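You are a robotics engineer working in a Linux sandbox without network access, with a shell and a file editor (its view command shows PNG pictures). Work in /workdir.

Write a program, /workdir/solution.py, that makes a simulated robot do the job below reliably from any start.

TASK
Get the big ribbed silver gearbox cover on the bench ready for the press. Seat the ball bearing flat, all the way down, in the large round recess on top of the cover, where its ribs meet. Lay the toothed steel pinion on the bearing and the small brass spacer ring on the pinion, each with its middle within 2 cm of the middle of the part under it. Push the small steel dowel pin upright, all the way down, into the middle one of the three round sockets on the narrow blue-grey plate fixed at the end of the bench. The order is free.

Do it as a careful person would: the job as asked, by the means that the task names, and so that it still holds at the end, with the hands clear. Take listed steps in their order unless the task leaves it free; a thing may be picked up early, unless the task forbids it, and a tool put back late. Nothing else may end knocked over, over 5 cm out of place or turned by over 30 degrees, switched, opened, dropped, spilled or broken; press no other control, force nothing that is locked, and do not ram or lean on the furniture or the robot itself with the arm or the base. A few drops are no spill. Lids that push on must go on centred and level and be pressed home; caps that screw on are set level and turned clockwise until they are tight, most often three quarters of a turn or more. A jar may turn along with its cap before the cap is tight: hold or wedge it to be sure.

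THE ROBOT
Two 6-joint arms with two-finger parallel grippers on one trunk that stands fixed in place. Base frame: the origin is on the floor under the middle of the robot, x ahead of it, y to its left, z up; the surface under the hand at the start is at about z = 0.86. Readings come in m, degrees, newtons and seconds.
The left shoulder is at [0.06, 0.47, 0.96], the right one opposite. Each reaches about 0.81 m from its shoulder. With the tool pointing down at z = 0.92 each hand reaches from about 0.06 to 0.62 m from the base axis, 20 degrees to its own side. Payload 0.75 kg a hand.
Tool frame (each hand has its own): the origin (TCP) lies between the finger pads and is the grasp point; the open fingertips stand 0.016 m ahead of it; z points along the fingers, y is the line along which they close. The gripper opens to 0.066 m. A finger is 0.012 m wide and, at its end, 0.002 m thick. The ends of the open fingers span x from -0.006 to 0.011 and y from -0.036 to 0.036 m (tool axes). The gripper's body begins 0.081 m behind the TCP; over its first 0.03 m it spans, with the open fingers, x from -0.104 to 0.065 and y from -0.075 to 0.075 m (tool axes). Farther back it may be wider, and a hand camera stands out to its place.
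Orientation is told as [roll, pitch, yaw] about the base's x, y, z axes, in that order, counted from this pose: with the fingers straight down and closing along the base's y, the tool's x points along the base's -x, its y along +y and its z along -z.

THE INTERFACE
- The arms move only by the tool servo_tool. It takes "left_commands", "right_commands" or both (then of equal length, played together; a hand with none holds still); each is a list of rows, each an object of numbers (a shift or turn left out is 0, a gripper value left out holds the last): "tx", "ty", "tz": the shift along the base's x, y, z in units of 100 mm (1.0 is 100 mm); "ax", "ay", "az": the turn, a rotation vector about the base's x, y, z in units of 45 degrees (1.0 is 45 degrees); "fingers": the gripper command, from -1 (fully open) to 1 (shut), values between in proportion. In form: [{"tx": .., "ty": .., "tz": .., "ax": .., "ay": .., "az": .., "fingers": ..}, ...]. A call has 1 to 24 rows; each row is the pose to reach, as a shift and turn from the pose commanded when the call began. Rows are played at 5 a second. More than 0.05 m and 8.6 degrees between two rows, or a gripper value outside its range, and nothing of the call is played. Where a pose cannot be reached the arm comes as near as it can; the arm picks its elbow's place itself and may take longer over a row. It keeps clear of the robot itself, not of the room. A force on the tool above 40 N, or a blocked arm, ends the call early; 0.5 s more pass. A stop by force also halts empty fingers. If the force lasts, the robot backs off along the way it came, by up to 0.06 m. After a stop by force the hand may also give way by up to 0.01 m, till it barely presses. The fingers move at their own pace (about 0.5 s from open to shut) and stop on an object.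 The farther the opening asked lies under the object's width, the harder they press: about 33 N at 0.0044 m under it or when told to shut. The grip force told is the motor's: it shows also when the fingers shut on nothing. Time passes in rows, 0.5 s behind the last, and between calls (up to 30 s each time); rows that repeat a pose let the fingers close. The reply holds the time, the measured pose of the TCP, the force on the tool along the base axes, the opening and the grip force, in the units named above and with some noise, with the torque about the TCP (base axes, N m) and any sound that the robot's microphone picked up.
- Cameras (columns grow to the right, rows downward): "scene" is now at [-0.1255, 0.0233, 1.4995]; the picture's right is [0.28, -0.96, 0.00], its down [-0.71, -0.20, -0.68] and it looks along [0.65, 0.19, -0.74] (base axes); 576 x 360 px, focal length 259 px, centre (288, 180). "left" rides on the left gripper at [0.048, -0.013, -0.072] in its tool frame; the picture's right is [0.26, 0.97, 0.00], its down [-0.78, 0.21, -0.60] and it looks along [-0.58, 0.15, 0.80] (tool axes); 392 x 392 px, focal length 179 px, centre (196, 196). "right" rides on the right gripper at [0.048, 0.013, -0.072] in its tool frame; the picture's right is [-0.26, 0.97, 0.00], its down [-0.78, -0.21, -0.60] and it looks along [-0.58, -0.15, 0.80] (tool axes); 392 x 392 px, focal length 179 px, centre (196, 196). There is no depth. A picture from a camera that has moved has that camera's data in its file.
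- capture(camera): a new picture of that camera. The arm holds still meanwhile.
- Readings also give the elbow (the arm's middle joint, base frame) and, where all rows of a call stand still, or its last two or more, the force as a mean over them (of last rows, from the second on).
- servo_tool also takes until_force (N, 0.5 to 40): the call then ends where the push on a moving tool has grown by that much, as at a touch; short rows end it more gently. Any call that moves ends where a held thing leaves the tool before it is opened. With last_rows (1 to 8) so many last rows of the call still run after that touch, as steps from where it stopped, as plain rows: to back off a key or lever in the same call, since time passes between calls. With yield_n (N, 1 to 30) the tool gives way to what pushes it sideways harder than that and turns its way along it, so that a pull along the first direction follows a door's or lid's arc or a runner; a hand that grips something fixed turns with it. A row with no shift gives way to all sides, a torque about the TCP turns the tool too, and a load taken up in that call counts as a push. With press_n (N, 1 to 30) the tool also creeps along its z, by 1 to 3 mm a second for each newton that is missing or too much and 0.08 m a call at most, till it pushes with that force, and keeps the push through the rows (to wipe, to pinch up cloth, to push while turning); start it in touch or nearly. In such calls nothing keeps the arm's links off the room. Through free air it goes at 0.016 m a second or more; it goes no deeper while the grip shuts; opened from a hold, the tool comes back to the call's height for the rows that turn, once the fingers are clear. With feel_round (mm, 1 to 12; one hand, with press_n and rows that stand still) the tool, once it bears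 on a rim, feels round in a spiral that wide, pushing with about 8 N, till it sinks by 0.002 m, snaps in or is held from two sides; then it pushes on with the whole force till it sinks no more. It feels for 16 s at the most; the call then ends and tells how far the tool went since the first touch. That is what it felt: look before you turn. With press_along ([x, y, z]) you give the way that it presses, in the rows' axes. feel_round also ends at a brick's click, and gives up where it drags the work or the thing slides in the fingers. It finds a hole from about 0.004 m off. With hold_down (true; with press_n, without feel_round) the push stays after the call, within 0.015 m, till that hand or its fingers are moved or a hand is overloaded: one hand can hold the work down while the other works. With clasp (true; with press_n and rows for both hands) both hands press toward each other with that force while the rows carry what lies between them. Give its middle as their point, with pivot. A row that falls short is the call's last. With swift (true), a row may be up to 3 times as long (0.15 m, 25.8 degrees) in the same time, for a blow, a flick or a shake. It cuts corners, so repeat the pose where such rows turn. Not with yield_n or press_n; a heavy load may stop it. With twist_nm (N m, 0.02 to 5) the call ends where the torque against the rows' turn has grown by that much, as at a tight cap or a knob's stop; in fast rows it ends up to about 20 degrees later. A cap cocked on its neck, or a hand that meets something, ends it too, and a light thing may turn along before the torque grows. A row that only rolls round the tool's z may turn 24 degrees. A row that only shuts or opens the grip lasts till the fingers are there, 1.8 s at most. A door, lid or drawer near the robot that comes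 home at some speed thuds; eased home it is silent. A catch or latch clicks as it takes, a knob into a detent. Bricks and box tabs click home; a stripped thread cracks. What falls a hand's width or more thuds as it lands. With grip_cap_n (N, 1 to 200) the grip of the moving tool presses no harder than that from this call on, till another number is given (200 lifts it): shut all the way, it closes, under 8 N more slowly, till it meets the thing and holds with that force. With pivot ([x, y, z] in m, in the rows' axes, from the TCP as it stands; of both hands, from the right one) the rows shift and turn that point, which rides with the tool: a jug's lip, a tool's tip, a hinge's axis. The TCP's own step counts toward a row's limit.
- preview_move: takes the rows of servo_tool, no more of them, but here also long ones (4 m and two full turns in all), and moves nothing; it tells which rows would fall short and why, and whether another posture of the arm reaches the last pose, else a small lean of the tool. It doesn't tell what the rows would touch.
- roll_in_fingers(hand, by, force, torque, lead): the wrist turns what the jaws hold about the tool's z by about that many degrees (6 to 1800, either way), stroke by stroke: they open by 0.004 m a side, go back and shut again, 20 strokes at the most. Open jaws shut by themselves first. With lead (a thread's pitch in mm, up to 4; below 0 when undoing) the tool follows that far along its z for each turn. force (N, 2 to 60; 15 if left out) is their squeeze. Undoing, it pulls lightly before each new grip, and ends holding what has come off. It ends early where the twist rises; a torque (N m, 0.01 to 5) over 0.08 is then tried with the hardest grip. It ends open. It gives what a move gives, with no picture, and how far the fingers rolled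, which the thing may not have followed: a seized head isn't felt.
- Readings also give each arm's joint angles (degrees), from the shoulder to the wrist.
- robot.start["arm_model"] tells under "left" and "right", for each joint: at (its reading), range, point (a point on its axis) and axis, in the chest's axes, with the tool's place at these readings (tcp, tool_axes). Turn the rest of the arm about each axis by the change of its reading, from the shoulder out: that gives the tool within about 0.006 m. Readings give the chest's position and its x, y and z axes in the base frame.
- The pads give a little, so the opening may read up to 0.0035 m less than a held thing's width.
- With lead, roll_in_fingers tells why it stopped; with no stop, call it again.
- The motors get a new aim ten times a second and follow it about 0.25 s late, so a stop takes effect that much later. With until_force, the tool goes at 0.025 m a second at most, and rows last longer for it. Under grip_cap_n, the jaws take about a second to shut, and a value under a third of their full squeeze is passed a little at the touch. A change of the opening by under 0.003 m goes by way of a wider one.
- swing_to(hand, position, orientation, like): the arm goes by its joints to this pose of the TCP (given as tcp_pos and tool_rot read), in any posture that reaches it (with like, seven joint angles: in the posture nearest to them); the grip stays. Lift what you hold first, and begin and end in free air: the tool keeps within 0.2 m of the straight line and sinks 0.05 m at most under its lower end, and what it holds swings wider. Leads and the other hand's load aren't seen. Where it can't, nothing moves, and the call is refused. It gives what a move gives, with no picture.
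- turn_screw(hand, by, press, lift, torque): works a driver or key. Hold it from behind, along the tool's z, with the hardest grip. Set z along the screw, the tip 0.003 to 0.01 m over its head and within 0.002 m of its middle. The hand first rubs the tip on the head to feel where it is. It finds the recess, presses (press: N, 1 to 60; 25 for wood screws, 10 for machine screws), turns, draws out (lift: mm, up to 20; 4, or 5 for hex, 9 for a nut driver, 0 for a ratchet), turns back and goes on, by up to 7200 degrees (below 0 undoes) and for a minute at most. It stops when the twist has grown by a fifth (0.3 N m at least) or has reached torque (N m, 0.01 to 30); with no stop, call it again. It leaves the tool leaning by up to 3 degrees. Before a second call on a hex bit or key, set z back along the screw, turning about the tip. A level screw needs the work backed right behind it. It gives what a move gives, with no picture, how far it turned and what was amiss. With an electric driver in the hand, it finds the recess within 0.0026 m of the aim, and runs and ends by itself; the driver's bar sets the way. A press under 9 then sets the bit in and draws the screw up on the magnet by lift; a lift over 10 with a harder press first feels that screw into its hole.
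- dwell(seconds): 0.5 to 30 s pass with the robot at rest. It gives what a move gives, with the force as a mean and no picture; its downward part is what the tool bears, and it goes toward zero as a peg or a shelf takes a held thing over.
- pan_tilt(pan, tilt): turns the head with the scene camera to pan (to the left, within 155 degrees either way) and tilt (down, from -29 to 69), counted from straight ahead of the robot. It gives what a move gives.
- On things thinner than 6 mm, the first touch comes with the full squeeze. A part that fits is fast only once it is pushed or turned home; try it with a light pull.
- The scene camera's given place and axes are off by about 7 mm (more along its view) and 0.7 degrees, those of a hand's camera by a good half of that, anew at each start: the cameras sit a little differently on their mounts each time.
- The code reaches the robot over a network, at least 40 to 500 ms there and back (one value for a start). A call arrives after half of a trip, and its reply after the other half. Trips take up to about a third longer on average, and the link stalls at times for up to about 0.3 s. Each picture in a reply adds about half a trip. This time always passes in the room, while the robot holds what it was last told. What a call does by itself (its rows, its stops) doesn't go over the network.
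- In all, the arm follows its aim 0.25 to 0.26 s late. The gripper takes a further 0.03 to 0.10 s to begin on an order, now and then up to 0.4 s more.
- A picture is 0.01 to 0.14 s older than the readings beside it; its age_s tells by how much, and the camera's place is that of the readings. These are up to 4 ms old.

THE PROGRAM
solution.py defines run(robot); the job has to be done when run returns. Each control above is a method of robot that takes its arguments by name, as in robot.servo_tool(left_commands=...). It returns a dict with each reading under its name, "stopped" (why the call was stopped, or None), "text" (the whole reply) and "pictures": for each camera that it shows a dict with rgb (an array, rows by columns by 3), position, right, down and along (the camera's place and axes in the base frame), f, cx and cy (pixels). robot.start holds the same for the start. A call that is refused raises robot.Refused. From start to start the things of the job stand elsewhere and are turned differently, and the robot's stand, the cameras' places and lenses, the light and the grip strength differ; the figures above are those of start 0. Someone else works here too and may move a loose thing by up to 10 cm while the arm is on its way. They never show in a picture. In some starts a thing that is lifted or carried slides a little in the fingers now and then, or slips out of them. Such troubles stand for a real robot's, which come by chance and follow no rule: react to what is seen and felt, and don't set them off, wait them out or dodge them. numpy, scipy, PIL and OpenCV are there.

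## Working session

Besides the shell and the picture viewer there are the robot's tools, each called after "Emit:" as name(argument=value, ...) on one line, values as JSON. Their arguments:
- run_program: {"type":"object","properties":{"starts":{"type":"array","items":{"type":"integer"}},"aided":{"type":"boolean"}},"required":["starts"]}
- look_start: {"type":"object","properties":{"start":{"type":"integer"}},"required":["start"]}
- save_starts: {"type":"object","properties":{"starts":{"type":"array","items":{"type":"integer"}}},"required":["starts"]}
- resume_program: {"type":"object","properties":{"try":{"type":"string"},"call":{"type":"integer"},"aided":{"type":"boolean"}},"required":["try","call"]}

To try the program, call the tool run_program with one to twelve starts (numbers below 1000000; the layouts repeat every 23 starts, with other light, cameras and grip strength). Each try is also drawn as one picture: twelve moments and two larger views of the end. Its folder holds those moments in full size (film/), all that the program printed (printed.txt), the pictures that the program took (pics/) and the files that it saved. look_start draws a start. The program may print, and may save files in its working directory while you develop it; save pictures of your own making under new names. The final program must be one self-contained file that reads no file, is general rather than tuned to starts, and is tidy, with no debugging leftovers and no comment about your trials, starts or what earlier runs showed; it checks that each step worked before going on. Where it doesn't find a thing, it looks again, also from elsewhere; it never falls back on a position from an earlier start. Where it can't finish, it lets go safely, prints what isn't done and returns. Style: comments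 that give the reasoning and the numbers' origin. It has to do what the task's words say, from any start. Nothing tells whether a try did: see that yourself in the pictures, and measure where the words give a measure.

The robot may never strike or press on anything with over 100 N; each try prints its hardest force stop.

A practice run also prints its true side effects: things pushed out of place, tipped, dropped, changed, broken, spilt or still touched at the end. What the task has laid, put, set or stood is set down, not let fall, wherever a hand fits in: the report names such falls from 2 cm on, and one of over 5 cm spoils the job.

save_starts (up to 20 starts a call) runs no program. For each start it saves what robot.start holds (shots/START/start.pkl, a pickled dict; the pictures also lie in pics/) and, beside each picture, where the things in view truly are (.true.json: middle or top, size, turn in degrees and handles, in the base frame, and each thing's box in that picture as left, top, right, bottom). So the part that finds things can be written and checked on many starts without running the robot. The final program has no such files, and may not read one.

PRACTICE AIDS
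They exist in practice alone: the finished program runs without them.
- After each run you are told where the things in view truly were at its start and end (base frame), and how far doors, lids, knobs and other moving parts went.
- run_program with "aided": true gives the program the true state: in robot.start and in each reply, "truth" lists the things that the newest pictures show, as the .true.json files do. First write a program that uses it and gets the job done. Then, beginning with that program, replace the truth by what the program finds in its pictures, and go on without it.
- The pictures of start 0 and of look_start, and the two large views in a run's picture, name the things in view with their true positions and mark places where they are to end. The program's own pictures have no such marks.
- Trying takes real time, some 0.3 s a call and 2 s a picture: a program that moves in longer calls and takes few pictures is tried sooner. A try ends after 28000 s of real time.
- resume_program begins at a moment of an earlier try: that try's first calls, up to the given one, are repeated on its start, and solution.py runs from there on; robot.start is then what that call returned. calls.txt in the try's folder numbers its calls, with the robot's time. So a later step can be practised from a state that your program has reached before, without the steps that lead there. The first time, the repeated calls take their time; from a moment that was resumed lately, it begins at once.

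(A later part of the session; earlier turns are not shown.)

```bash
cd /workdir; cat src/4_arm.py src/5_plan.py
```

```text
# -------------------------------------------------------------------- arms

JOINTS = [0, 1, 3, 4, 5, 6]     # the third of the seven readings belongs to no joint
# Friction makes each joint trail its command by this much before it moves at all, and a
# small move misses by about JITTER (both measured with small steps to and fro).
PLAY = np.array([0.17, 0.48, 0.6, 0.09, 0.17, 0.18]) * DEG
PLAY_PER_METRE = np.array([0, 1.3, 0, 0, 0, 0]) * DEG   # the shoulder's grows with its load, so with the reach
JITTER = np.array([0.05, 0.12, 0.15, 0.1, 0.1, 0.1]) * DEG
FIRST_DOUBT = np.diag(np.square([1.5, 2.5, 2.5, 2.5, 2.5, 2.0])) * DEG ** 2   # of the readings: 2 to 6 degrees in all
FULL_OPENING = 0.066
TIP = np.array([4, 0, 16]) * MM     # middle of the fingertips' end edges in the tool frame
TIP_HALF_WIDTH = 7 * MM             # they reach to x = 11 mm, as the robot's description gives it


def tool_at(tip, rotation):
    """The tool pose whose fingertips' lowest corner is level with tip, their middle over it."""
    middle = np.add(tip, TIP_HALF_WIDTH * abs(rotation[2, 0]) * UP)
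    return pose(middle - rotation @ TIP, rotation)


def holding(held, place, rotation):
    """The tool pose, turned about as given, that has a frame held in the fingers level at place."""
    rotation = levelling(rotation @ held[:3, 2]) @ rotation
    return pose(place - rotation @ held[:3, 3], rotation)


class Arm:
    """One arm and its camera.  Poses are true ones: the readings plus joint offsets learnt from pictures."""

    def __init__(self, robot, side):
        self.robot, self.side = robot, side
        start = robot.start
        model = start["arm_model"][side]
        chest = pose(start["chest position"], np.array(start["chest axes"]).T)
        self.home = np.array(model["at"])[JOINTS] * DEG
        self.limits = np.array(model["range"])[JOINTS].T * DEG
        self.points = carry(chest, model["point"])[JOINTS]
        axes = np.array(model["axis"])[JOINTS] @ chest[:3, :3].T
        self.axes = axes / np.linalg.norm(axes, axis=1)[:, None]
        self.home_tool = chest @ pose(model["tcp"], np.array(model["tool_axes"]).T)
        self.shoulder = self.points[1]
        self.joints = self.home.copy()
        self.slack = np.zeros(6)                    # each command's lead, from the middle of its joint's play
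        self.offsets = np.zeros(6)
        self.doubt = FIRST_DOUBT                    # covariance of the offsets
        self.opening = start[side + "_grip_width"]
        self.stopped = None
        self.load = None                            # the part in the fingers
        self.taken = self.held = None               # its pose in the tool frame: as it was taken, and as last seen
        self.outward = 1 if side == "left" else -1
        self.rest = pose([0.3, 0.1 + 0.5 * self.outward, 1.1], facing(0, 0))    # clear of the head's view
        self.command = pose(self.home_tool[:3, 3], facing(0, 0))    # the tool starts out told to point down
        self.mount = inverse(self.home_tool) @ camera_pose(start["pictures"][side])   # the camera on the tool

    # Kinematics.

    def forward(self, joints):
        """Tool pose and Jacobian."""
        frame, axes, points = np.eye(4), [], []
        for axis, point, angle in zip(self.axes, self.points, joints - self.home):
            axes.append(frame[:3, :3] @ axis)
            points.append(carry(frame, point))
            step = np.eye(4)
            step[:3, :3] = turn(axis * angle)
            step[:3, 3] = point - step[:3, :3] @ point
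            frame = frame @ step
        frame = frame @ self.home_tool
        return frame, np.r_[np.cross(axes, frame[:3, 3] - np.array(points)).T, np.transpose(axes)]

    def jacobian_at(self, point):
        frame, jacobian = self.forward(self.joints + self.offsets)
        jacobian[:3] += np.cross(jacobian[3:].T, point - frame[:3, 3]).T
        return jacobian

    def solve(self, goal, joints):
        for _ in range(60):
            frame, jacobian = self.forward(joints)
            miss = gap(goal, frame)
            if np.abs(miss).max() < 1e-6:
                return joints
            step = np.linalg.solve(jacobian.T @ jacobian + 1e-6 * np.eye(6), jacobian.T @ miss)
            joints = joints + step * min(1, 0.3 / np.abs(step).max())
        return None

    def posture(self, goal, spare=0.0):
        """Joint readings for a tool pose, elbow up, wrist down and spare short of every limit; else None."""
        wrist = carry(goal @ inverse(self.home_tool), self.points[4])
        if np.linalg.norm(wrist - self.shoulder) > 0.62:    # upper arm and forearm together
            return None
        # The elbow stays bent by 38 degrees or more: on a straighter arm the joints' friction
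        # reads as up to 30 N and can trip the 40 N stop.
        low = np.maximum(self.limits[0] + 4 * DEG, np.array([-180, -180, 38, -100, 8, -180]) * DEG)
        high = np.minimum(self.limits[1] - 4 * DEG, np.array([180, 180, 180, 100, 180, 180]) * DEG)
        waist = self.home[0] + self.axes[0, 2] * wrapped(self.heading(goal[:3, 3]) - self.heading(self.points[4]))
        seeds = [np.r_[waist, np.array([10, 90, 0, 60, spin]) * DEG] for spin in (0, 120, -120)]
        for seed in [self.joints + self.offsets] + seeds:
            joints = self.solve(goal, seed)
            if joints is not None:
                joints = wrapped(joints - self.offsets)
                if (joints > low + spare).all() and (joints < high - spare).all():
                    return joints
        return None

    def leaning(self, goal):
        """goal, leant about the fingertips by as little as brings it within reach."""
        tip = carry(goal, TIP)
        across = turn(self.heading(tip) * UP)[:, 1]
        for angle in sorted(range(-48, 49, 4), key=abs):
            frame = pose(tip, turn(angle * DEG * across) @ goal[:3, :3]) @ pose(-TIP)
            if self.posture(frame, DEG) is not None:
                return frame
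        raise Trouble(f"the {self.side} arm does not reach {np.round(tip, 2)}")

    def heading(self, place):
        return np.arctan2(place[1] - self.shoulder[1], place[0] - self.shoulder[0])

    @property
    def tool(self):
        return self.forward(self.joints + self.offsets)[0]

    @property
    def tip(self):
        return carry(self.tool, TIP)

    # Readings and pictures.

    def read(self, reply, commanded=0.0):
        """Take the readings after a call that has changed the joints' commands by so much."""
        # Joint angles are rounded to 0.1 degree, so the finer TCP reading polishes them.
        joints = np.array(reply[self.side + "_joint angles"])[JOINTS] * DEG
        frame, jacobian = self.forward(joints)
        slope = jacobian[:3]
        miss = reply[self.side + "_tcp_pos"] - frame[:3, 3]
        joints += slope.T @ np.linalg.solve(slope @ slope.T + (0.15 * MM / (0.04 * DEG)) ** 2 * np.eye(3), miss)
        self.joints, self.slack = joints, self.slack + commanded - (joints - self.joints)
        self.opening = reply[self.side + "_grip_width"]
        self.stopped = reply["stopped"]
        if self.stopped:    # a stop sets the command to where the tool is
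            self.command, self.slack = self.forward(joints)[0], np.zeros(6)

    def look(self):
        view = View(self.robot.capture(camera=self.side)["pictures"][self.side], self.tool @ self.mount)
        for side in (1, -1):
            view.hide(carry(self.tool, finger_hull(self.opening, side)))
        return view

    def calibrate(self, picture):
        """Find how the camera truly sits (up to 10 mm off) from the outline of the open fingers."""
        view = View(picture, self.mount)
        view.grey = np.minimum(view.grey, 70)   # black fingers against anything brighter
        fingers = Shape("fingers", finger_edges(self.opening))
        shifts = lattice(0.0141, MM, np.arange(-14, 15) * MM)
        frame = view.search(fingers, [pose()], shifts, count=1, blur=1.5, samples=60)[0][1]
        fit = view.fit(fingers, frame, pose(), spread(4 * MM, 4 * MM, 0.35 * DEG, 0.35 * DEG), (4, 3, 2, 2, 1.5))
        self.mount = inverse(fit.pose) @ self.mount
        return fit.share > 0.7

    def doubt_at(self, point):
        """Covariance of the pose in which the camera shows a thing at point; the arm also flexes a little."""
        jacobian = self.jacobian_at(point)
        return jacobian @ self.doubt @ jacobian.T + spread(1.5 * MM, 1.5 * MM, 0.25 * DEG, 0.25 * DEG)

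    def learn(self, view, fit, level):
        """A thing that lies flat at a known height shows the error of the joint offsets (a Kalman step)."""
        told = np.ix_([2, 3, 4], [2, 3, 4])
        place = fit.pose[:3, 3]
        miss = np.r_[level - place[2], turn_vector(levelling(fit.pose[:3, 2]))[:2]]
        before = self.doubt_at(place)[told]
        gain = self.doubt @ self.jacobian_at(place)[2:5].T @ inverse(before)
        self.offsets = self.offsets + gain @ miss
        self.doubt = self.doubt - gain @ (before - fit.cover[told]) @ gain.T + (0.15 * DEG) ** 2 * np.eye(6)
        camera = self.tool @ self.mount
        fit.pose, view.camera = camera @ inverse(view.camera) @ fit.pose, camera

    # Motion.

    def send(self, rows, **options):
        try:
            return self.robot.servo_tool(**{self.side + "_commands": rows}, **options)
        except self.robot.Refused as refusal:
            raise Trouble(f"the {self.side} arm refused a move: {refusal}") from None

    def drive(self, path, hold=2, press=False):
        """Follow joint readings, each command led by its joint's play, and end in the middle of the play.

        With press the commands stay where they got to, so the tool goes on pushing at what it met.
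        """
        last = self.joints
        commands, slack = [last + self.slack], self.slack * press
        for joints in path:
            play = PLAY + PLAY_PER_METRE * np.hypot(*(self.forward(joints)[0][:3, 3] - self.shoulder)[:2])
            slack = np.where(np.abs(joints - last) > 1e-5, play * np.sign(joints - last), slack)
            commands.append(joints + slack)
            last = joints
        commands += [commands[-1]] * hold + [last] * (not press)
        rows = commands[:1]
        for command in commands[1:]:    # a row may be 0.05 m and 8.6 degrees long
            step = gap(self.forward(command)[0], self.forward(rows[-1])[0])
            count = int(max(np.linalg.norm(step[:3]) / 0.044, np.linalg.norm(step[3:]) / (7.8 * DEG))) + 1
            rows += list(np.linspace(rows[-1], command, count + 1)[1:])
        # Gravity leaves the tool short of its command; that sag is kept, and swings round with the waist.
        sag = gap(self.command, self.forward(rows[0])[0]).reshape(2, 3)
        aims = [nudged(self.forward(row)[0], (sag @ turn(self.axes[0] * (row - rows[0])[0]).T).ravel())
                for row in rows]
        for first in range(0, len(rows) - 1, 24):
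            end = min(first + 24, len(rows) - 1)
            steps = [gap(aim, self.command) / np.repeat([0.1, 45 * DEG], 3) for aim in aims[first + 1:end + 1]]
            reply = self.send([dict(zip(("tx", "ty", "tz", "ax", "ay", "az"), step.tolist())) for step in steps])
            self.command = aims[end]
            self.read(reply, rows[end] - rows[first])
            if self.stopped:
                return
        if not press:   # each joint stood at the end of its play, wherever sag had put that
            self.slack = np.zeros(6)

    def move(self, *goals, speed=0.15, **options):
        """Go through tool poses, turning the joints evenly between them and easing in and out."""
        stops = [self.joints]
        for goal in goals:
            stops.append(self.posture(goal))
            if stops[-1] is None:
                raise Trouble(f"the {self.side} arm does not reach {np.round(goal[:3, 3], 2)}")
        steps = [gap(self.forward(b)[0], self.forward(a)[0]) for a, b in zip(stops, stops[1:])]
        seconds = np.cumsum([0] + [max(np.linalg.norm(step[:3]) / speed, np.abs(b - a).max() / (30 * DEG), 0.01)
                                   for step, a, b in zip(steps, stops, stops[1:])])
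        share = np.linspace(0, 1, int(seconds[-1] * 6) + 3)[1:]
        times = seconds[-1] * (share - 0.4 * np.sin(2 * np.pi * share) / (2 * np.pi))
        self.drive(np.array([np.interp(times, seconds, column) for column in np.transpose(stops)]).T, **options)
        if self.stopped:
            raise Trouble(f"the {self.side} arm was stopped: {self.stopped}")

    def trim(self, goal, point=TIP, across=0.5 * MM, height=MM, tilt=DEG, tries=8):
        """Bring a point of the tool to its place at goal, moving as few of the sticky joints as will do."""
        weight = 1 / np.array([across, across, height, tilt, tilt, 3 * tilt])
        for _ in range(tries):
            here = self.tool @ pose(point)
            miss = weight * gap(goal @ pose(point), here)
            if np.abs(miss).max() < 1:
                return
            slope = weight[:, None] * self.jacobian_at(here[:3, 3])
            options = []
            for chosen in itertools.product((0, 1), repeat=6):
                part = slope * chosen
                step = np.linalg.solve(part.T @ part + np.eye(6) / (10 * DEG) ** 2, part.T @ miss)
                options.append((np.sum((miss - part @ step) ** 2) + np.sum((part * JITTER) ** 2), step))
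            step = min(options, key=lambda option: option[0])[1]
            if not step.any():
                return
            self.drive([self.joints + step / 2, self.joints + step], hold=3)

    def sink(self, depth):
        """Push the hand down by the shoulder alone: friction locks the other joints, so it keeps its line."""
        step = np.eye(6)[1] * -depth / self.jacobian_at(self.tip)[2, 1]
        shares = np.linspace(0, 1, int(abs(depth) / (3 * MM)) + 3)[1:]
        self.drive([self.joints + share * step for share in shares], press=True)

    def rub(self, place, depth):
        """Sink very slowly while the load circles in on a place.

        Only waist and wrist circle, as they have the least friction.  The circles shrink from 2.5 mm,
        so that a load dragging on a rim still ends near their middle.
        """
        here = (self.tool @ self.held)[:3, 3]
        slope = self.jacobian_at(here)
        share = np.linspace(0, 1, 23)[1:, None]
        circles = 2.5 * MM * (1 - share) * np.c_[np.cos(8 * np.pi * share), np.sin(8 * np.pi * share)]
        path = self.joints - share * np.eye(6)[1] * depth / slope[2, 1]
        path[:, [0, 4]] += ((place - here)[:2] + circles) @ inverse(slope[:2, [0, 4]]).T
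        self.drive(path, press=True)

    def ease(self):
        """Stop pushing, without moving."""
        self.drive([], hold=1)

    def grip(self, opening, rows=5):
        self.read(self.send([{"fingers": 1 - 2 * opening / FULL_OPENING}] * rows))


# ---------------------------------------------------------------- planning

# The front of the gripper's body in the tool frame, as the robot's description gives it.
BODY = np.array(list(itertools.product(np.linspace(-104, 65, 9), np.linspace(-75, 75, 9), (-81, -111)))) * MM


def hand_points(opening):
    return np.vstack([BODY, finger_hull(opening, 1), finger_hull(opening, -1)])


def room(points, things):
    """How far each point is from the nearest of some things, given as {shape: pose}; below 0 inside."""
    least = np.full(len(points), np.inf)
    for shape, frame in things.items():
        for corners, margin in shape.blocks:
            corners = carry(frame, corners)
            rays = points[:, None, :2] - corners[:, :2]
            sides = np.roll(corners[:, :2], -1, 0) - corners[:, :2]
            along = np.clip((rays * sides).sum(2) / ((sides ** 2).sum(1) + 1e-12), 0, 1)
            beside = np.linalg.norm(rays - along[..., None] * sides, axis=2).min(1)
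            bearings = np.arctan2(rays[..., 1], rays[..., 0])
            if len(corners) > 2:    # from inside a polygon its corners go once round
                beside[np.abs(wrapped(bearings - np.roll(bearings, 1, 1)).sum(1)) > np.pi] = 0
            least = np.minimum(least, np.maximum(beside - margin, points[:, 2] - corners[:, 2].max()))
    return least


class Grasp:
    """The tool's pose in a part's frame, how deep the tips go, and the opening before and after closing."""

    def __init__(self, tip, rotation, depth, opening, width):
        self.tool = tool_at(tip * MM, rotation)
        self.depth, self.opening, self.width = depth * MM, opening * MM, width * MM


# Bearing and pinion are wider than the gripper opens, so one finger goes into the bore and the two
# pinch the wall.  Lean (degrees), opening, and the width that the gripper then reads (mm).
RING_GRASPS = {BEARING: (20, 34, 20), PINION: (15, 38, 25.5), SPACER: (25, 60, 35)}


def ring_grasps(shape, heading, outward, spare):
    """Ways to take a ring, the best first.  The wall taken is the one that leaves the ring in the camera's view."""
    lean, opening, width = RING_GRASPS[shape]
    # 10.5 mm deep, the tips stay off what the spacer lies on, and the bearing goes 6 mm into the recess
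    # before a finger meets the rim.  Just to move a ring out of a tight spot, less will do.
    depth = 7 if spare else 10.5
    middle = (shape.radius + shape.bore) / 2 / MM
    walls = [0] if shape is SPACER else [-outward * middle, outward * middle]
    for wall, swing, extra in itertools.product(walls, (0, -20, 20, -40, 40, -65, 65, -90, 90), (0, 5, 10)):
        rotation = facing(heading + swing * DEG, (lean + extra) * DEG)
        yield Grasp((shape.height / MM - depth) * UP + wall * rotation[:, 1], rotation, depth, opening, width)


def pin_grasps():
    """Ways to take the lying pin by one end, so that it can be stood up.

    The fingers lean 40 degrees along it; spun half a turn they then hold it upright at a lean of 50,
    with the camera looking down into the socket.
    """
    for lean, opening, end in itertools.product((40, 35, 45), (34, 24), (1, -1)):
        yield Grasp(np.array([-13 * end, 0, -6]), facing(np.pi * (end < 0), lean * DEG), 12, opening, 10)


def spare_pin_grasps():
    """Ways to take the pin just to move it: across its middle, or by its two end faces."""
    for lean, (azimuth, opening, width) in itertools.product(
            (10, 0, 20, 30, 40), ((0, 30, 10), (180, 30, 10), (90, 66, 48), (-90, 66, 48))):
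        yield Grasp(np.array([0, 0, -6]), facing(azimuth * DEG, lean * DEG), 12, opening, width)
```

```bash
cd /workdir; sed -n 1,270p src/6_job.py
```

```text
# --------------------------------------------------------------------- job

RINGS = (BEARING, PINION, SPACER)
BASE = {BEARING: COVER, PINION: COVER, SPACER: COVER, PIN: PLATE}
PIN_FOOT = pose([PIN.height / 2, 0, 0], turn([0, -np.pi / 2, 0]))   # the pin's free end, z along the pin
# Where each part belongs, in the frame of its base.
PLACE = {BEARING: pose(), PINION: pose(BEARING.height * UP), SPACER: pose((BEARING.height + PINION.height) * UP),
         PIN: inverse(PIN_FOOT)}
HEAD_POSES = [(8, 48), (-12, 52), (28, 52), (8, 62)]                # pan, tilt; the first shows the whole bench
# Least score in the head camera: midway between what the thing and the best look-alike get.
SURVEY_SCORES = {COVER: 0.28, PLATE: 0.62, BEARING: 0.38, PINION: 0.5, SPACER: 0.55, PIN: 0.45}
# Where to aim a part that has not gone into its hole at once, in steps of about its play.
AIMS = np.array([(0, 0, 0), (0, 0, 0), (1, 0, 0), (-1, 0, 0), (0, 1, 0), (0, -1, 0), (2, 0, 0), (-2, 0, 0)] * 2)
TRIES = 7   # for each part


class NoGrasp(Trouble):
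    """The part lies where this arm cannot take it as wanted."""


def spun(frame, degrees):
    return [pose(frame[:3, 3], turn(angle * DEG * UP) @ frame[:3, :3]) for angle in degrees]


class Job:
    def __init__(self, robot):
        self.robot = robot
        self.left, self.right = self.arms = Arm(robot, "left"), Arm(robot, "right")
        self.at = {}        # where the cover, the plate and the parts still to be placed were last seen
        self.placed = {}    # parts seen in their places, with their poses on the cover or the plate
        self.askew = set()  # rings last seen lying on something else than the bench, but not in their places
        self.mistaken = []  # (shape, place): the head camera saw it there, but a close look did not

    def things(self, *but):
        placed = {shape: self.at[BASE[shape]] @ frame for shape, frame in self.placed.items()}
        return {shape: frame for shape, frame in {**self.at, **placed}.items() if shape not in but}

    def place_of(self, shape):
        if shape not in self.at:
            raise Trouble(f"the {shape.name} is nowhere to be seen")
        return self.at[shape][:3, 3]

    # Seeing from the head.

    def survey(self):
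        """Find everything roughly with the head camera, the arms out of its way."""
        for arm in self.arms:
            self.park(arm)
        wanted = [shape for shape in SURVEY_SCORES if shape not in self.placed and shape not in self.askew]
        for pan, tilt in HEAD_POSES:
            self.robot.pan_tilt(pan=pan, tilt=tilt)
            picture = self.robot.capture(camera="scene")["pictures"]["scene"]
            view = View(picture, camera_pose(picture))
            for shape in SURVEY_SCORES:
                if shape in wanted:
                    score, frame = max(self.sightings(view, shape), key=lambda sighting: sighting[0])
                    if score > SURVEY_SCORES[shape]:
                        self.at[shape] = frame
                        wanted.remove(shape)
                if shape in self.at and shape not in wanted:    # its ribs and rims would pass for smaller things
                    view.hide(np.vstack([carry(self.at[shape], corners) for corners, _ in shape.blocks]))
            if not wanted:
                return

    def sightings(self, view, shape):
        """Candidates for a thing anywhere within the arms' reach, with their scores."""
        def search(model, frames, shifts, count):
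            return view.search(model, frames, shifts, count, apart=0.02, blur=0.6, samples=60 if count > 1 else 150)

        middle, bench = pose([0.45, 0.15, shape.level]), lattice((0.3, 0.5), 2 * MM)
        if shape in RINGS:
            found = search(shape, [middle], bench, 8)
        elif shape is PIN:
            found = search(STREAK, spun(middle, range(0, 180, 15)), bench, 8)
        else:
            keys = [frame for _, frame in search(RECESS if shape is COVER else SOCKET, [middle], bench, 8)]
            found = [search(shape, spun(key, range(0, 360, 2)), lattice(4.1 * MM, 2 * MM), 1)[0] for key in keys]
            if shape in self.at:    # the recess may be covered by now
                found += search(shape, spun(self.at[shape], range(-6, 7, 2)), lattice(0.13, 2 * MM), 1)
        return [(score * 0.75 ** sum(other is shape and np.linalg.norm(place - frame[:2, 3]) < 0.03
                                     for other, place in self.mistaken), frame) for score, frame in found]

    # Seeing from the hands.

    def measure_load(self, arm, view):
        """Fit what the fingers hold: it may have drooped or slid."""
        # The pads keep the pin in their middle plane; a ring held by its wall can also droop out of it.
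        free = np.array([1, 0.1, 1, 0.1, 1, 0.1] if arm.load is PIN else [1.5] * 6)
        slop = free * np.repeat([2 * MM, 3 * DEG], 3)
        axes = np.kron(np.eye(2), arm.tool[:3, :3])
        shifts = lattice(4 * slop[:2], 1.5 * MM, np.arange(-9, 13, 1.5) * MM) @ axes[:3, :3].T
        fit = view.best_fit(arm.load, arm.tool @ arm.taken, axes @ np.diag(slop ** 2) @ axes.T, shifts,
                            np.outer([0, -10, 10], axes[:3, 1]) * DEG)
        if not fit.good:
            raise Trouble(f"the {arm.load.name} is no longer held as it was")
        arm.held = inverse(arm.tool) @ fit.pose

    def look(self, arm):
        """A picture from the hand, with what it holds left out."""
        view = arm.look()
        if arm.load in RINGS:
            self.measure_load(arm, view)
        if arm.load:
            view.hide(arm.load.hull(arm.tool @ arm.held))
        return view

    def locate(self, arm, shape, half, view=None):
        """Fit a thing within half of where it was last seen; False if it is not there."""
        view = view or self.look(arm)
        for other, frame in self.things(shape).items():
            if other in self.placed:
                view.hide(other.hull(frame))
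        guess, prior = self.at[shape], spread(0.05, 0.2 * MM, 0.2 * DEG, 10 * DEG)
        rises, turns = [0], [np.zeros(3)]
        flat = shape is not PIN and shape not in self.askew
        if flat:    # it is sought as high and as aslant as the doubt about the arm's pose allows
            guess = pose([*guess[:2, 3], shape.level], levelling(guess[:3, 2]) @ guess[:3, :3])
            prior[2:5, 2:5] = arm.doubt_at(guess[:3, 3])[2:5, 2:5]
            rises = ladder(2 * np.sqrt(prior[2, 2]), 3 * MM)
            if shape not in RINGS and half > 0.02:
                slants = [ladder(1.5 * np.sqrt(prior[k, k]), 4 * DEG) for k in (3, 4)]
                turns = list(itertools.product(*slants, ladder(7 * DEG, 3 * DEG)))
        elif shape is PIN:  # too slim to show its distance, so it is taken to be as high as it was
            turns = np.outer(ladder(21 if half > 0.02 else 6, 5), UP) * DEG
        else:
            prior, rises = spread(8 * MM, 3 * MM, 3 * DEG, DEG), ladder(7 * MM, 3 * MM)
        fit = view.best_fit(shape, guess, prior, lattice(half, (1.5 if len(turns) < 10 else 3) * MM, rises), turns)
        if not (fit.good if shape in BASE else fit.sure):
            return False
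        if flat:
            arm.learn(view, fit, shape.level)
        self.at[shape] = fit.pose
        return True

    def relocate(self, arm, shape, half=0.012, view=None):
        if not self.locate(arm, shape, half, view):
            raise Trouble(f"the {shape.name} is not where it was")

    def anchor(self, arm):
        """Look at the cover (left arm) or the plate (right arm), and shift the rough map to agree with it."""
        base, other = (COVER, self.right) if arm is self.left else (PLATE, self.left)
        self.park(other)
        before = self.place_of(base)
        heading = arm.heading(before)
        if base is COVER:
            views = [(0.04, 0.11, facing(heading, 10 * DEG))]
        else:   # the plate is small, so it takes two ways of holding the wrist to tell its joints' offsets apart
            views = [(0.02, 0.13, facing(heading - 15 * DEG, 50 * DEG, np.pi)),
                     (0.06, 0.11, facing(heading, 20 * DEG))]
        for back, height, rotation in views:
            tip = self.place_of(base) + turn(heading * UP) @ [-back, 0, height]
            self.travel(arm, arm.leaning(tool_at(tip, rotation)))
            if not self.locate(arm, base, 0.045):
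                self.mistaken.append((base, before[:2]))
                arm.doubt = 2 * FIRST_DOUBT     # or the readings are worse than was thought
                raise Trouble(f"the {base.name} is not where the head camera showed it")
        shift = pose((self.place_of(base) - before) * [1, 1, 0])
        for shape in self.at.keys() - {base}:
            self.at[shape] = shift @ self.at[shape]

    def find(self, arm, shape):
        """Look at a part from 8 cm above, and at whatever is near enough to be in the fingers' way."""
        place = self.place_of(shape)
        tips = place + np.outer(np.arange(0.08, 0.2, 0.01), UP)
        tip = tips[np.argmax(room(tips, self.things(shape)) > 0.05)]
        self.travel(arm, arm.leaning(tool_at(tip, facing(arm.heading(place), 18 * DEG))))
        view = self.look(arm)
        for other in self.at.keys() - {shape}:
            if room(place[None], {other: self.at[other]})[0] < shape.radius + 0.04:
                self.locate(arm, other, 0.02, view)
        if not (self.locate(arm, shape, 0.035, view) or shape in RINGS and self.locate_askew(shape, view)):
            self.mistaken.append((shape, place[:2]))
            self.askew.discard(shape)
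            raise Trouble(f"the {shape.name} is not where it was last seen")

    def locate_askew(self, shape, view):
        """Look for a ring that may have come to lie on or against another thing."""
        guess = pose([*self.place_of(shape)[:2], BENCH])
        shifts = lattice(0.06, 2 * MM, np.arange(0, 0.1, 0.005))
        # Tilted by 24 degrees at most, it has the middle of its underside within 0.4 radii of what it lies on.
        middles = carry(guess, shifts)
        shifts = shifts[(room(middles, self.things(shape)) < 0.4 * shape.radius) | (shifts[:, 2] < 0.4 * shape.radius)]
        fit = view.best_fit(shape, guess, spread(0.05, 0.05, 20 * DEG, DEG), shifts, tilts(12, 24))
        if not fit.sure:
            return False
        self.at[shape] = fit.pose
        self.askew.add(shape)
        return True

    def inspect(self, arm, shape):
        """Measure a part that has been let go against its base, and note whether it is in its place.

        Returns whether it was seen there at all.
        """
        base, view = BASE[shape], arm.look()
        model, place = (PIN_TOP, pose(PIN.height * UP)) if shape is PIN else (shape, PLACE[shape])
        prior = spread(1.5 * MM, 3 * MM, DEG, DEG) if shape is PIN else spread(8 * MM, 5 * MM, 5 * DEG, DEG)
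        shifts = lattice(0.015 if shape is PIN else 0.03, 1.5 * MM, np.arange(-6, 10, 3) * MM)
        fit = view.best_fit(model, self.at[base] @ place, prior, shifts, tilts(9) if shape is BEARING else tilts())
        seen = inverse(arm.tool) @ fit.pose
        view.hide(shape.hull(fit.pose if fit.sure and shape is not PIN else self.at[base] @ PLACE[shape]))
        self.relocate(arm, base, view=view)
        self.at[shape] = self.things()[shape]
        self.placed.pop(shape, None)
        if not fit.sure:
            return False
        miss = inverse(self.at[base] @ place) @ arm.tool @ seen
        # Limits across, up and in tilt.  Two parts within 1 cm of the axis are within 2 cm of each other.
        limits = {BEARING: (3, 4, 3.5), PIN: (3, 4, 5)}.get(shape, (10, 6.5, 6))
        if (np.abs([np.hypot(*miss[:2, 3]) / MM, miss[2, 3] / MM, slant(miss) / DEG]) < limits).all():
            self.placed[shape] = PLACE[shape] if shape is PIN else place @ miss
            self.askew.discard(shape)
            del self.at[shape]
        elif shape is not PIN:
            self.at[shape] = arm.tool @ seen
            self.askew.add(shape)
        return True

    def check_stack(self):
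        """Look at the cover; the uppermost ring seen there vouches for those under it."""
        self.anchor(self.left)
        for shape in reversed(RINGS):
            frame = self.things().get(shape)
            if frame is not None and np.hypot(*gap(frame, self.at[COVER])[:2]) < 0.06:
                if self.inspect(self.left, shape):
                    return

    # Moving.

    def travel(self, arm, goal, speed=0.15):
        """Go up till the way is clear by 15 mm, across, and down to goal."""
        points = hand_points(arm.opening)
        if arm.load:
            points = np.vstack([points, arm.load.hull(arm.held)])
        things, ends = self.things(arm.load), (arm.tool, goal)
        for level in min(end[2, 3] for end in ends) + np.arange(0, 0.25, 0.01):
            stops = [arm.leaning(raised(end, max(level - end[2, 3], 0))) for end in ends]
            way = np.linspace(arm.posture(stops[0]), arm.posture(stops[1]), 20) + arm.offsets
            swept = np.vstack([carry(arm.forward(joints)[0], points) for joints in way])
            # Whatever else lies on the bench, such as the sponge, is at most 35 mm high.
            if swept[:, 2].min() > BENCH + 0.04 and room(swept, things).min() > 0.015:
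                arm.move(*stops, speed=speed)
                if np.abs(gap(goal, stops[1])).max() > MM:
                    arm.move(goal, speed=0.08)
                return
        raise Trouble(f"the {arm.side} arm finds no clear way")

    def park(self, arm):
        if np.linalg.norm(gap(arm.rest, arm.tool)[:3]) > 0.03:
            self.travel(arm, arm.rest)

    def choose(self, arm, shape, grasps):
        """The first grasp in reach that leaves the hand 12 mm of room, else the roomiest that does not touch."""
        best, most = None, MM
        for grasp in grasps:
            tool = self.at[shape] @ grasp.tool
            space = room(carry(tool, hand_points(grasp.opening)), self.things(shape)).min()
            if space > most and all(arm.posture(raised(tool, rise), 3 * DEG) is not None for rise in (0, 0.04)):
                best, most = grasp, space
                if space > 0.012:
                    break
        if best is None:
            raise NoGrasp(f"the {arm.side} hand cannot get at the {shape.name}")
        return best

    def pick(self, arm, shape, spare=False):
        if np.linalg.norm(self.place_of(shape) - arm.shoulder) > 0.71:  # the reach with the fingers at 35 degrees
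            raise NoGrasp(f"the {arm.side} arm does not reach the {shape.name}")
        self.find(arm, shape)
        if shape is PIN:
```

```bash
cd /workdir; sed -n 270,540p src/6_job.py
```

```text
        if shape is PIN:
            grasps = spare_pin_grasps() if spare else pin_grasps()
        else:
            frame = self.at[shape]
            heading = arm.heading(frame[:3, 3]) - np.arctan2(frame[1, 0], frame[0, 0])
            grasps = ring_grasps(shape, heading, arm.outward, spare)
        grasp = self.choose(arm, shape, list(grasps))

        def over(height):
            return raised(self.at[shape] @ grasp.tool, height)

        arm.grip(grasp.opening, 3)
        self.travel(arm, over(grasp.depth + 0.016))
        self.relocate(arm, shape)
        arm.trim(over(grasp.depth + 0.007), across=MM, height=2 * MM, tilt=2 * DEG)
        if shape is PIN:    # the tips feel for the bench, which also tells the pin's height
            arm.sink(arm.tool[2, 3] - over(-0.007)[2, 3])
            arm.ease()
            self.at[PIN] = raised(self.at[PIN], arm.tool[2, 3] - over(0)[2, 3])
            self.relocate(arm, PIN, 0.01)
        else:
            arm.move(over(2 * MM), speed=0.03)
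            self.relocate(arm, shape, 0.005)
            arm.trim(over(0), across=1.5 * MM, tilt=2 * DEG)
        arm.grip(0, 8)
        if abs(arm.opening - grasp.width) > 4 * MM:
            arm.grip(grasp.opening)
            raise Trouble(f"the fingers did not close on the {shape.name} as they should")
        held = inverse(arm.tool) @ self.at[shape]
        if shape is PIN:    # the pads have centred it and squared it up; let its x point away from the hand
            axis = held[:3, 0] * ([1, 0, 1] if grasp.width < 0.03 else [0, 1, 0]) * (1 if held[2, 0] > 0 else -1)
            axis /= np.linalg.norm(axis)
            held = pose(held[:3, 3] * [1, 0, 1], np.c_[axis, np.cross(held[:3, 2], axis), held[:3, 2]])
        arm.load, arm.taken, arm.held = shape, held, held
        self.askew.discard(shape)
        arm.move(arm.leaning(raised(arm.tool, 0.035)), speed=0.06)
        self.look(arm)

    def take(self, arm, shape):
        """Pick a part.  If it lies badly, whichever arm gets at it first lays it down in the open."""
        try:
            return self.pick(arm, shape)
        except NoGrasp as trouble:
            print(trouble)
        for helper in sorted(self.arms, key=lambda other: other is not arm):
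            try:
                self.anchor(helper)
                self.pick(helper, shape, spare=True)
                self.set_aside(helper)
                break
            except NoGrasp as trouble:
                print(trouble)
        self.anchor(arm)
        self.pick(arm, shape)

    def set_aside(self, arm):
        """Lay the load on free bench in front of the cover, where both arms reach."""
        shape = arm.load
        spots = lattice(0.25, 0.01) + [self.place_of(COVER)[0] - 0.25, 0.1, BENCH]
        # The bench's edges are not looked for, but the parts come lying in a belt of 12 cm in front of the cover.
        spots = spots[room(spots, {COVER: self.at[COVER]}) < 0.12]
        cost = np.abs(spots[:, 1]) + 10 * np.maximum(0.07 - room(spots, self.things(shape)), 0)
        place = np.r_[spots[cost.argmin(), :2], shape.level + 0.015]
        # The right arm takes the pin best if it lies 40 degrees off the line from its shoulder.
        bearings = [-40, 140, 40, -140] if shape is PIN else range(0, 360, 15)
        goals = [frame @ inverse(arm.held) for frame in spun(pose(place, turn(self.right.heading(place) * UP)), bearings)]
        goals = [goal for goal in goals if arm.posture(goal, 2 * DEG) is not None]
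        if not goals:
            raise Trouble(f"the {arm.side} arm reaches no free spot for the {shape.name}")
        self.travel(arm, min(goals, key=lambda goal: np.abs(arm.posture(goal)[[3, 5]]).sum()), speed=0.12)
        arm.sink((arm.tool @ arm.held)[2, 3] - shape.level + 0.01)
        self.release(arm)
        self.at[shape] = raised(self.at[shape], shape.level - self.place_of(shape)[2])

    def release(self, arm, way=UP):
        """Open just enough to come free, and draw the hand off."""
        arm.ease()
        arm.grip(min(arm.opening + 0.012, FULL_OPENING))
        self.at[arm.load], arm.load = arm.tool @ arm.held, None
        arm.move(arm.leaning(pose(0.035 * way) @ arm.tool), speed=0.05)
        arm.grip(FULL_OPENING, 3)

    def align(self, arm, base, goal, foot, tolerance):
        """Trim till the foot of the load is over its place.  goal() is the tool's pose for that, as last seen."""
        for attempt in range(7):
            self.relocate(arm, base)
            held = arm.held @ foot
            miss = np.hypot(*gap(goal() @ held, arm.tool @ held)[:2])
            if attempt and miss < tolerance + (attempt > 3) * MM:
                return
            arm.trim(arm.leaning(goal()), held[:3, 3], across=0.6 * tolerance, height=2 * MM, tilt=1.5 * DEG)
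        raise Trouble(f"the {arm.load.name} does not come to rest over its place")

    # The steps.

    def stack(self, shape):
        arm = self.left
        self.check_stack()
        if any((other in self.placed) != (RINGS.index(other) < RINGS.index(shape)) for other in RINGS):
            return      # the stack is not as it was thought to be, so another ring is due
        self.take(arm, shape)
        self.lower(arm, shape)
        self.release(arm)
        self.inspect(arm, shape)
        for _ in range(2):  # cocked by 9 degrees or more, the bearing hangs on the rim and has to be taken again
            if shape is BEARING and shape in self.askew and slant(self.at[shape]) < 9 * DEG:
                self.press_home(arm)
                self.inspect(arm, shape)
        if shape not in self.placed:
            raise Trouble(f"the {shape.name} is not seen in its place")

    def lower(self, arm, shape):
        """Bring the ring in the fingers down onto the stack, or the bearing into the recess."""
        nominal = facing(arm.heading(self.place_of(COVER)), 20 * DEG)
        level = max(PLACE[shape][2, 3], COVER.height)   # of what it meets first

        def load():
            return inverse(self.at[COVER]) @ arm.tool @ arm.held

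        def height():
            return load()[2, 3] - level

        def over(rise):
            return holding(arm.held, self.place_of(COVER) + (level + rise) * UP, nominal)

        self.travel(arm, arm.leaning(over(0.018)), speed=0.12)
        for _ in range(10):
            self.align(arm, COVER, lambda: over(0.004), pose(), MM if shape is BEARING else 3 * MM)
            # Every move scatters the hand by as much as the bearing's play, and a firm push on the rim
            # would swing the bearing in the fingers.  So it is rubbed in, with 0.4 N for each mm of push.
            for push in np.array([1.5, 2.5, 3.5, 4.5]) * MM:
                if shape is BEARING and height() > -0.0015:
                    arm.rub(self.place_of(COVER), max(height(), 0) + push)
            if shape is not BEARING or height() < -0.001:
                arm.sink(height() + 0.011)
                self.relocate(arm, COVER)
                # Let go with an edge still on the rim, the bearing would tip and jam.
                highest = height() + shape.radius * np.sin(slant(load()))
                if highest < -0.0015 if shape is BEARING else height() < 0.003 and np.hypot(*load()[:2, 3]) < 0.005:
                    return
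            arm.move(raised(arm.tool, 0.006 - min(height(), 0)), speed=0.03)
        raise Trouble(f"the {shape.name} does not go down into its place")

    def press_home(self, arm):
        """Push the high side of a cocked bearing down with the shut fingers."""
        frame = self.at[BEARING]
        high = frame[2, :3] * [1, 1, 0]
        spot = carry(frame, BEARING.height * UP + 0.028 * high / np.linalg.norm(high))
        rotation = facing(arm.heading(spot), 20 * DEG)
        spot -= TIP_HALF_WIDTH * rotation[:, 0] * [1, 1, 0]     # the tips' lowest corner does the pushing
        arm.grip(0)
        arm.move(tool_at(spot + 0.008 * UP, rotation), speed=0.06)
        arm.trim(tool_at(spot + 0.005 * UP, rotation), across=1.5 * MM, height=2 * MM, tilt=3 * DEG)
        arm.sink(arm.tip[2] - self.place_of(COVER)[2] - BEARING.height + 0.008)
        arm.move(arm.leaning(raised(arm.tool, 0.04)), speed=0.05)
        arm.grip(FULL_OPENING, 3)

    def pin_top(self, arm):
        """Where the camera shows the top of the pin in the fingers, at the distance at which it was last seen."""
        view, top = arm.look(), arm.tool @ arm.held @ PIN_FOOT @ pose(PIN.height * UP)
        fit = view.best_fit(PIN_TOP, top, spread(3 * MM, 0.1 * MM, DEG, DEG), lattice(3 * MM, MM))
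        return (inverse(arm.tool) @ fit.pose)[:3, 3]

    def stand_pin(self):
        arm = self.right
        self.anchor(arm)
        if np.hypot(*(self.place_of(PIN) - self.place_of(PLATE))[:2]) < 0.02:   # it may be in already
            self.inspect(arm, PIN)
            if PIN in self.placed:
                return
        self.take(arm, PIN)
        azimuth = arm.heading(self.place_of(PLATE)) - 15 * DEG  # half a turn of the wrist is just past its range
        nominal = facing(azimuth, 50 * DEG, np.pi)

        def height():
            return (arm.tool @ arm.held @ PIN_FOOT)[2, 3] - self.place_of(PLATE)[2]

        def over(rise):
            return holding(arm.held @ PIN_FOOT, self.place_of(PLATE) + rise * UP, nominal)

        # Rubbing round on the rim would swing the pin in the fingers, so it is tried straight down, lightly.
        rim, top = PLATE.height, None
        for dither in MM * AIMS @ turn(azimuth * UP).T:
            if top is None or np.linalg.norm(self.pin_top(arm) - top) > 0.4 * MM:
                # The pin's foot cannot be told from the dark hole, so it is measured over the bare bench,
                # on the plate's side towards the cover.
                across = self.at[PLATE][:3, 1] * np.sign(self.at[PLATE][1, 1])
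                self.travel(arm, arm.leaning(pose(0.06 * across) @ over(rim + 0.02)), speed=0.12)
                self.measure_load(arm, arm.look())
                top = self.pin_top(arm)
                self.travel(arm, arm.leaning(over(rim + 0.018)), speed=0.06)
            self.align(arm, PLATE, lambda: pose(dither) @ over(rim + 0.004), PIN_FOOT, 0.7 * MM)
            arm.sink(height() - rim + 0.010)
            if height() < rim - 0.004:
                arm.sink(height() + 0.014)
                self.relocate(arm, PLATE)
            if height() < 0.007:
                self.release(arm, -arm.tool[:3, 2])
                self.inspect(arm, PIN)
                if PIN not in self.placed:
                    raise Trouble("the dowel pin is not seen in its socket")
                return
            arm.move(raised(arm.tool, rim + 0.005 - height()), speed=0.03)
        raise Trouble("the dowel pin does not go into its socket")

    def free_hand(self, arm):
        """Lay down what is still held, and lift the hand clear."""
        if arm.load:
            arm.grip(0, 3)
            if arm.opening > 4 * MM:
                self.set_aside(arm)
            else:   # it has slipped out
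                self.at[arm.load] = pose([*arm.tip[:2], arm.load.level])
                arm.load = None
        if arm.opening < FULL_OPENING - 4 * MM:
            arm.move(arm.leaning(raised(arm.tool, 0.035)), speed=0.05)
            arm.grip(FULL_OPENING, 3)

    def due(self, failures):
        """The next part to place; a ring that has been given up holds up those above it."""
        rings = [shape for shape in RINGS if shape not in self.placed][:1]
        parts = [shape for shape in rings + [PIN] if shape not in self.placed and failures.count(shape) < TRIES]
        return parts[0] if parts else None

    def work(self):
        for arm in self.arms:
            arm.calibrate(self.robot.start["pictures"][arm.side])
        failures, surveyed = [], False
        for _ in range(5 * TRIES):
            shape = self.due(failures)
            try:
                if not surveyed:
                    for arm in self.arms:
                        self.free_hand(arm)
                    self.survey()
                    surveyed = True
                if shape is PIN:
                    self.stand_pin()
                elif shape:
                    self.stack(shape)
                else:   # a last look: all must still be in place
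                    self.check_stack()
                    if self.due(failures) is None:
                        break
            except Trouble as trouble:
                print(trouble)
                failures.append(shape)
                surveyed = False
                if failures.count(None) > 2:
                    break
        self.finish()

    def finish(self):
        for arm in self.arms:
            try:
                self.free_hand(arm)
                self.park(arm)
            except Trouble as trouble:
                print(trouble)
        print("not done: " + (", ".join(shape.name for shape in BASE if shape not in self.placed) or "nothing"))


def run(robot):
    Job(robot).work()
```

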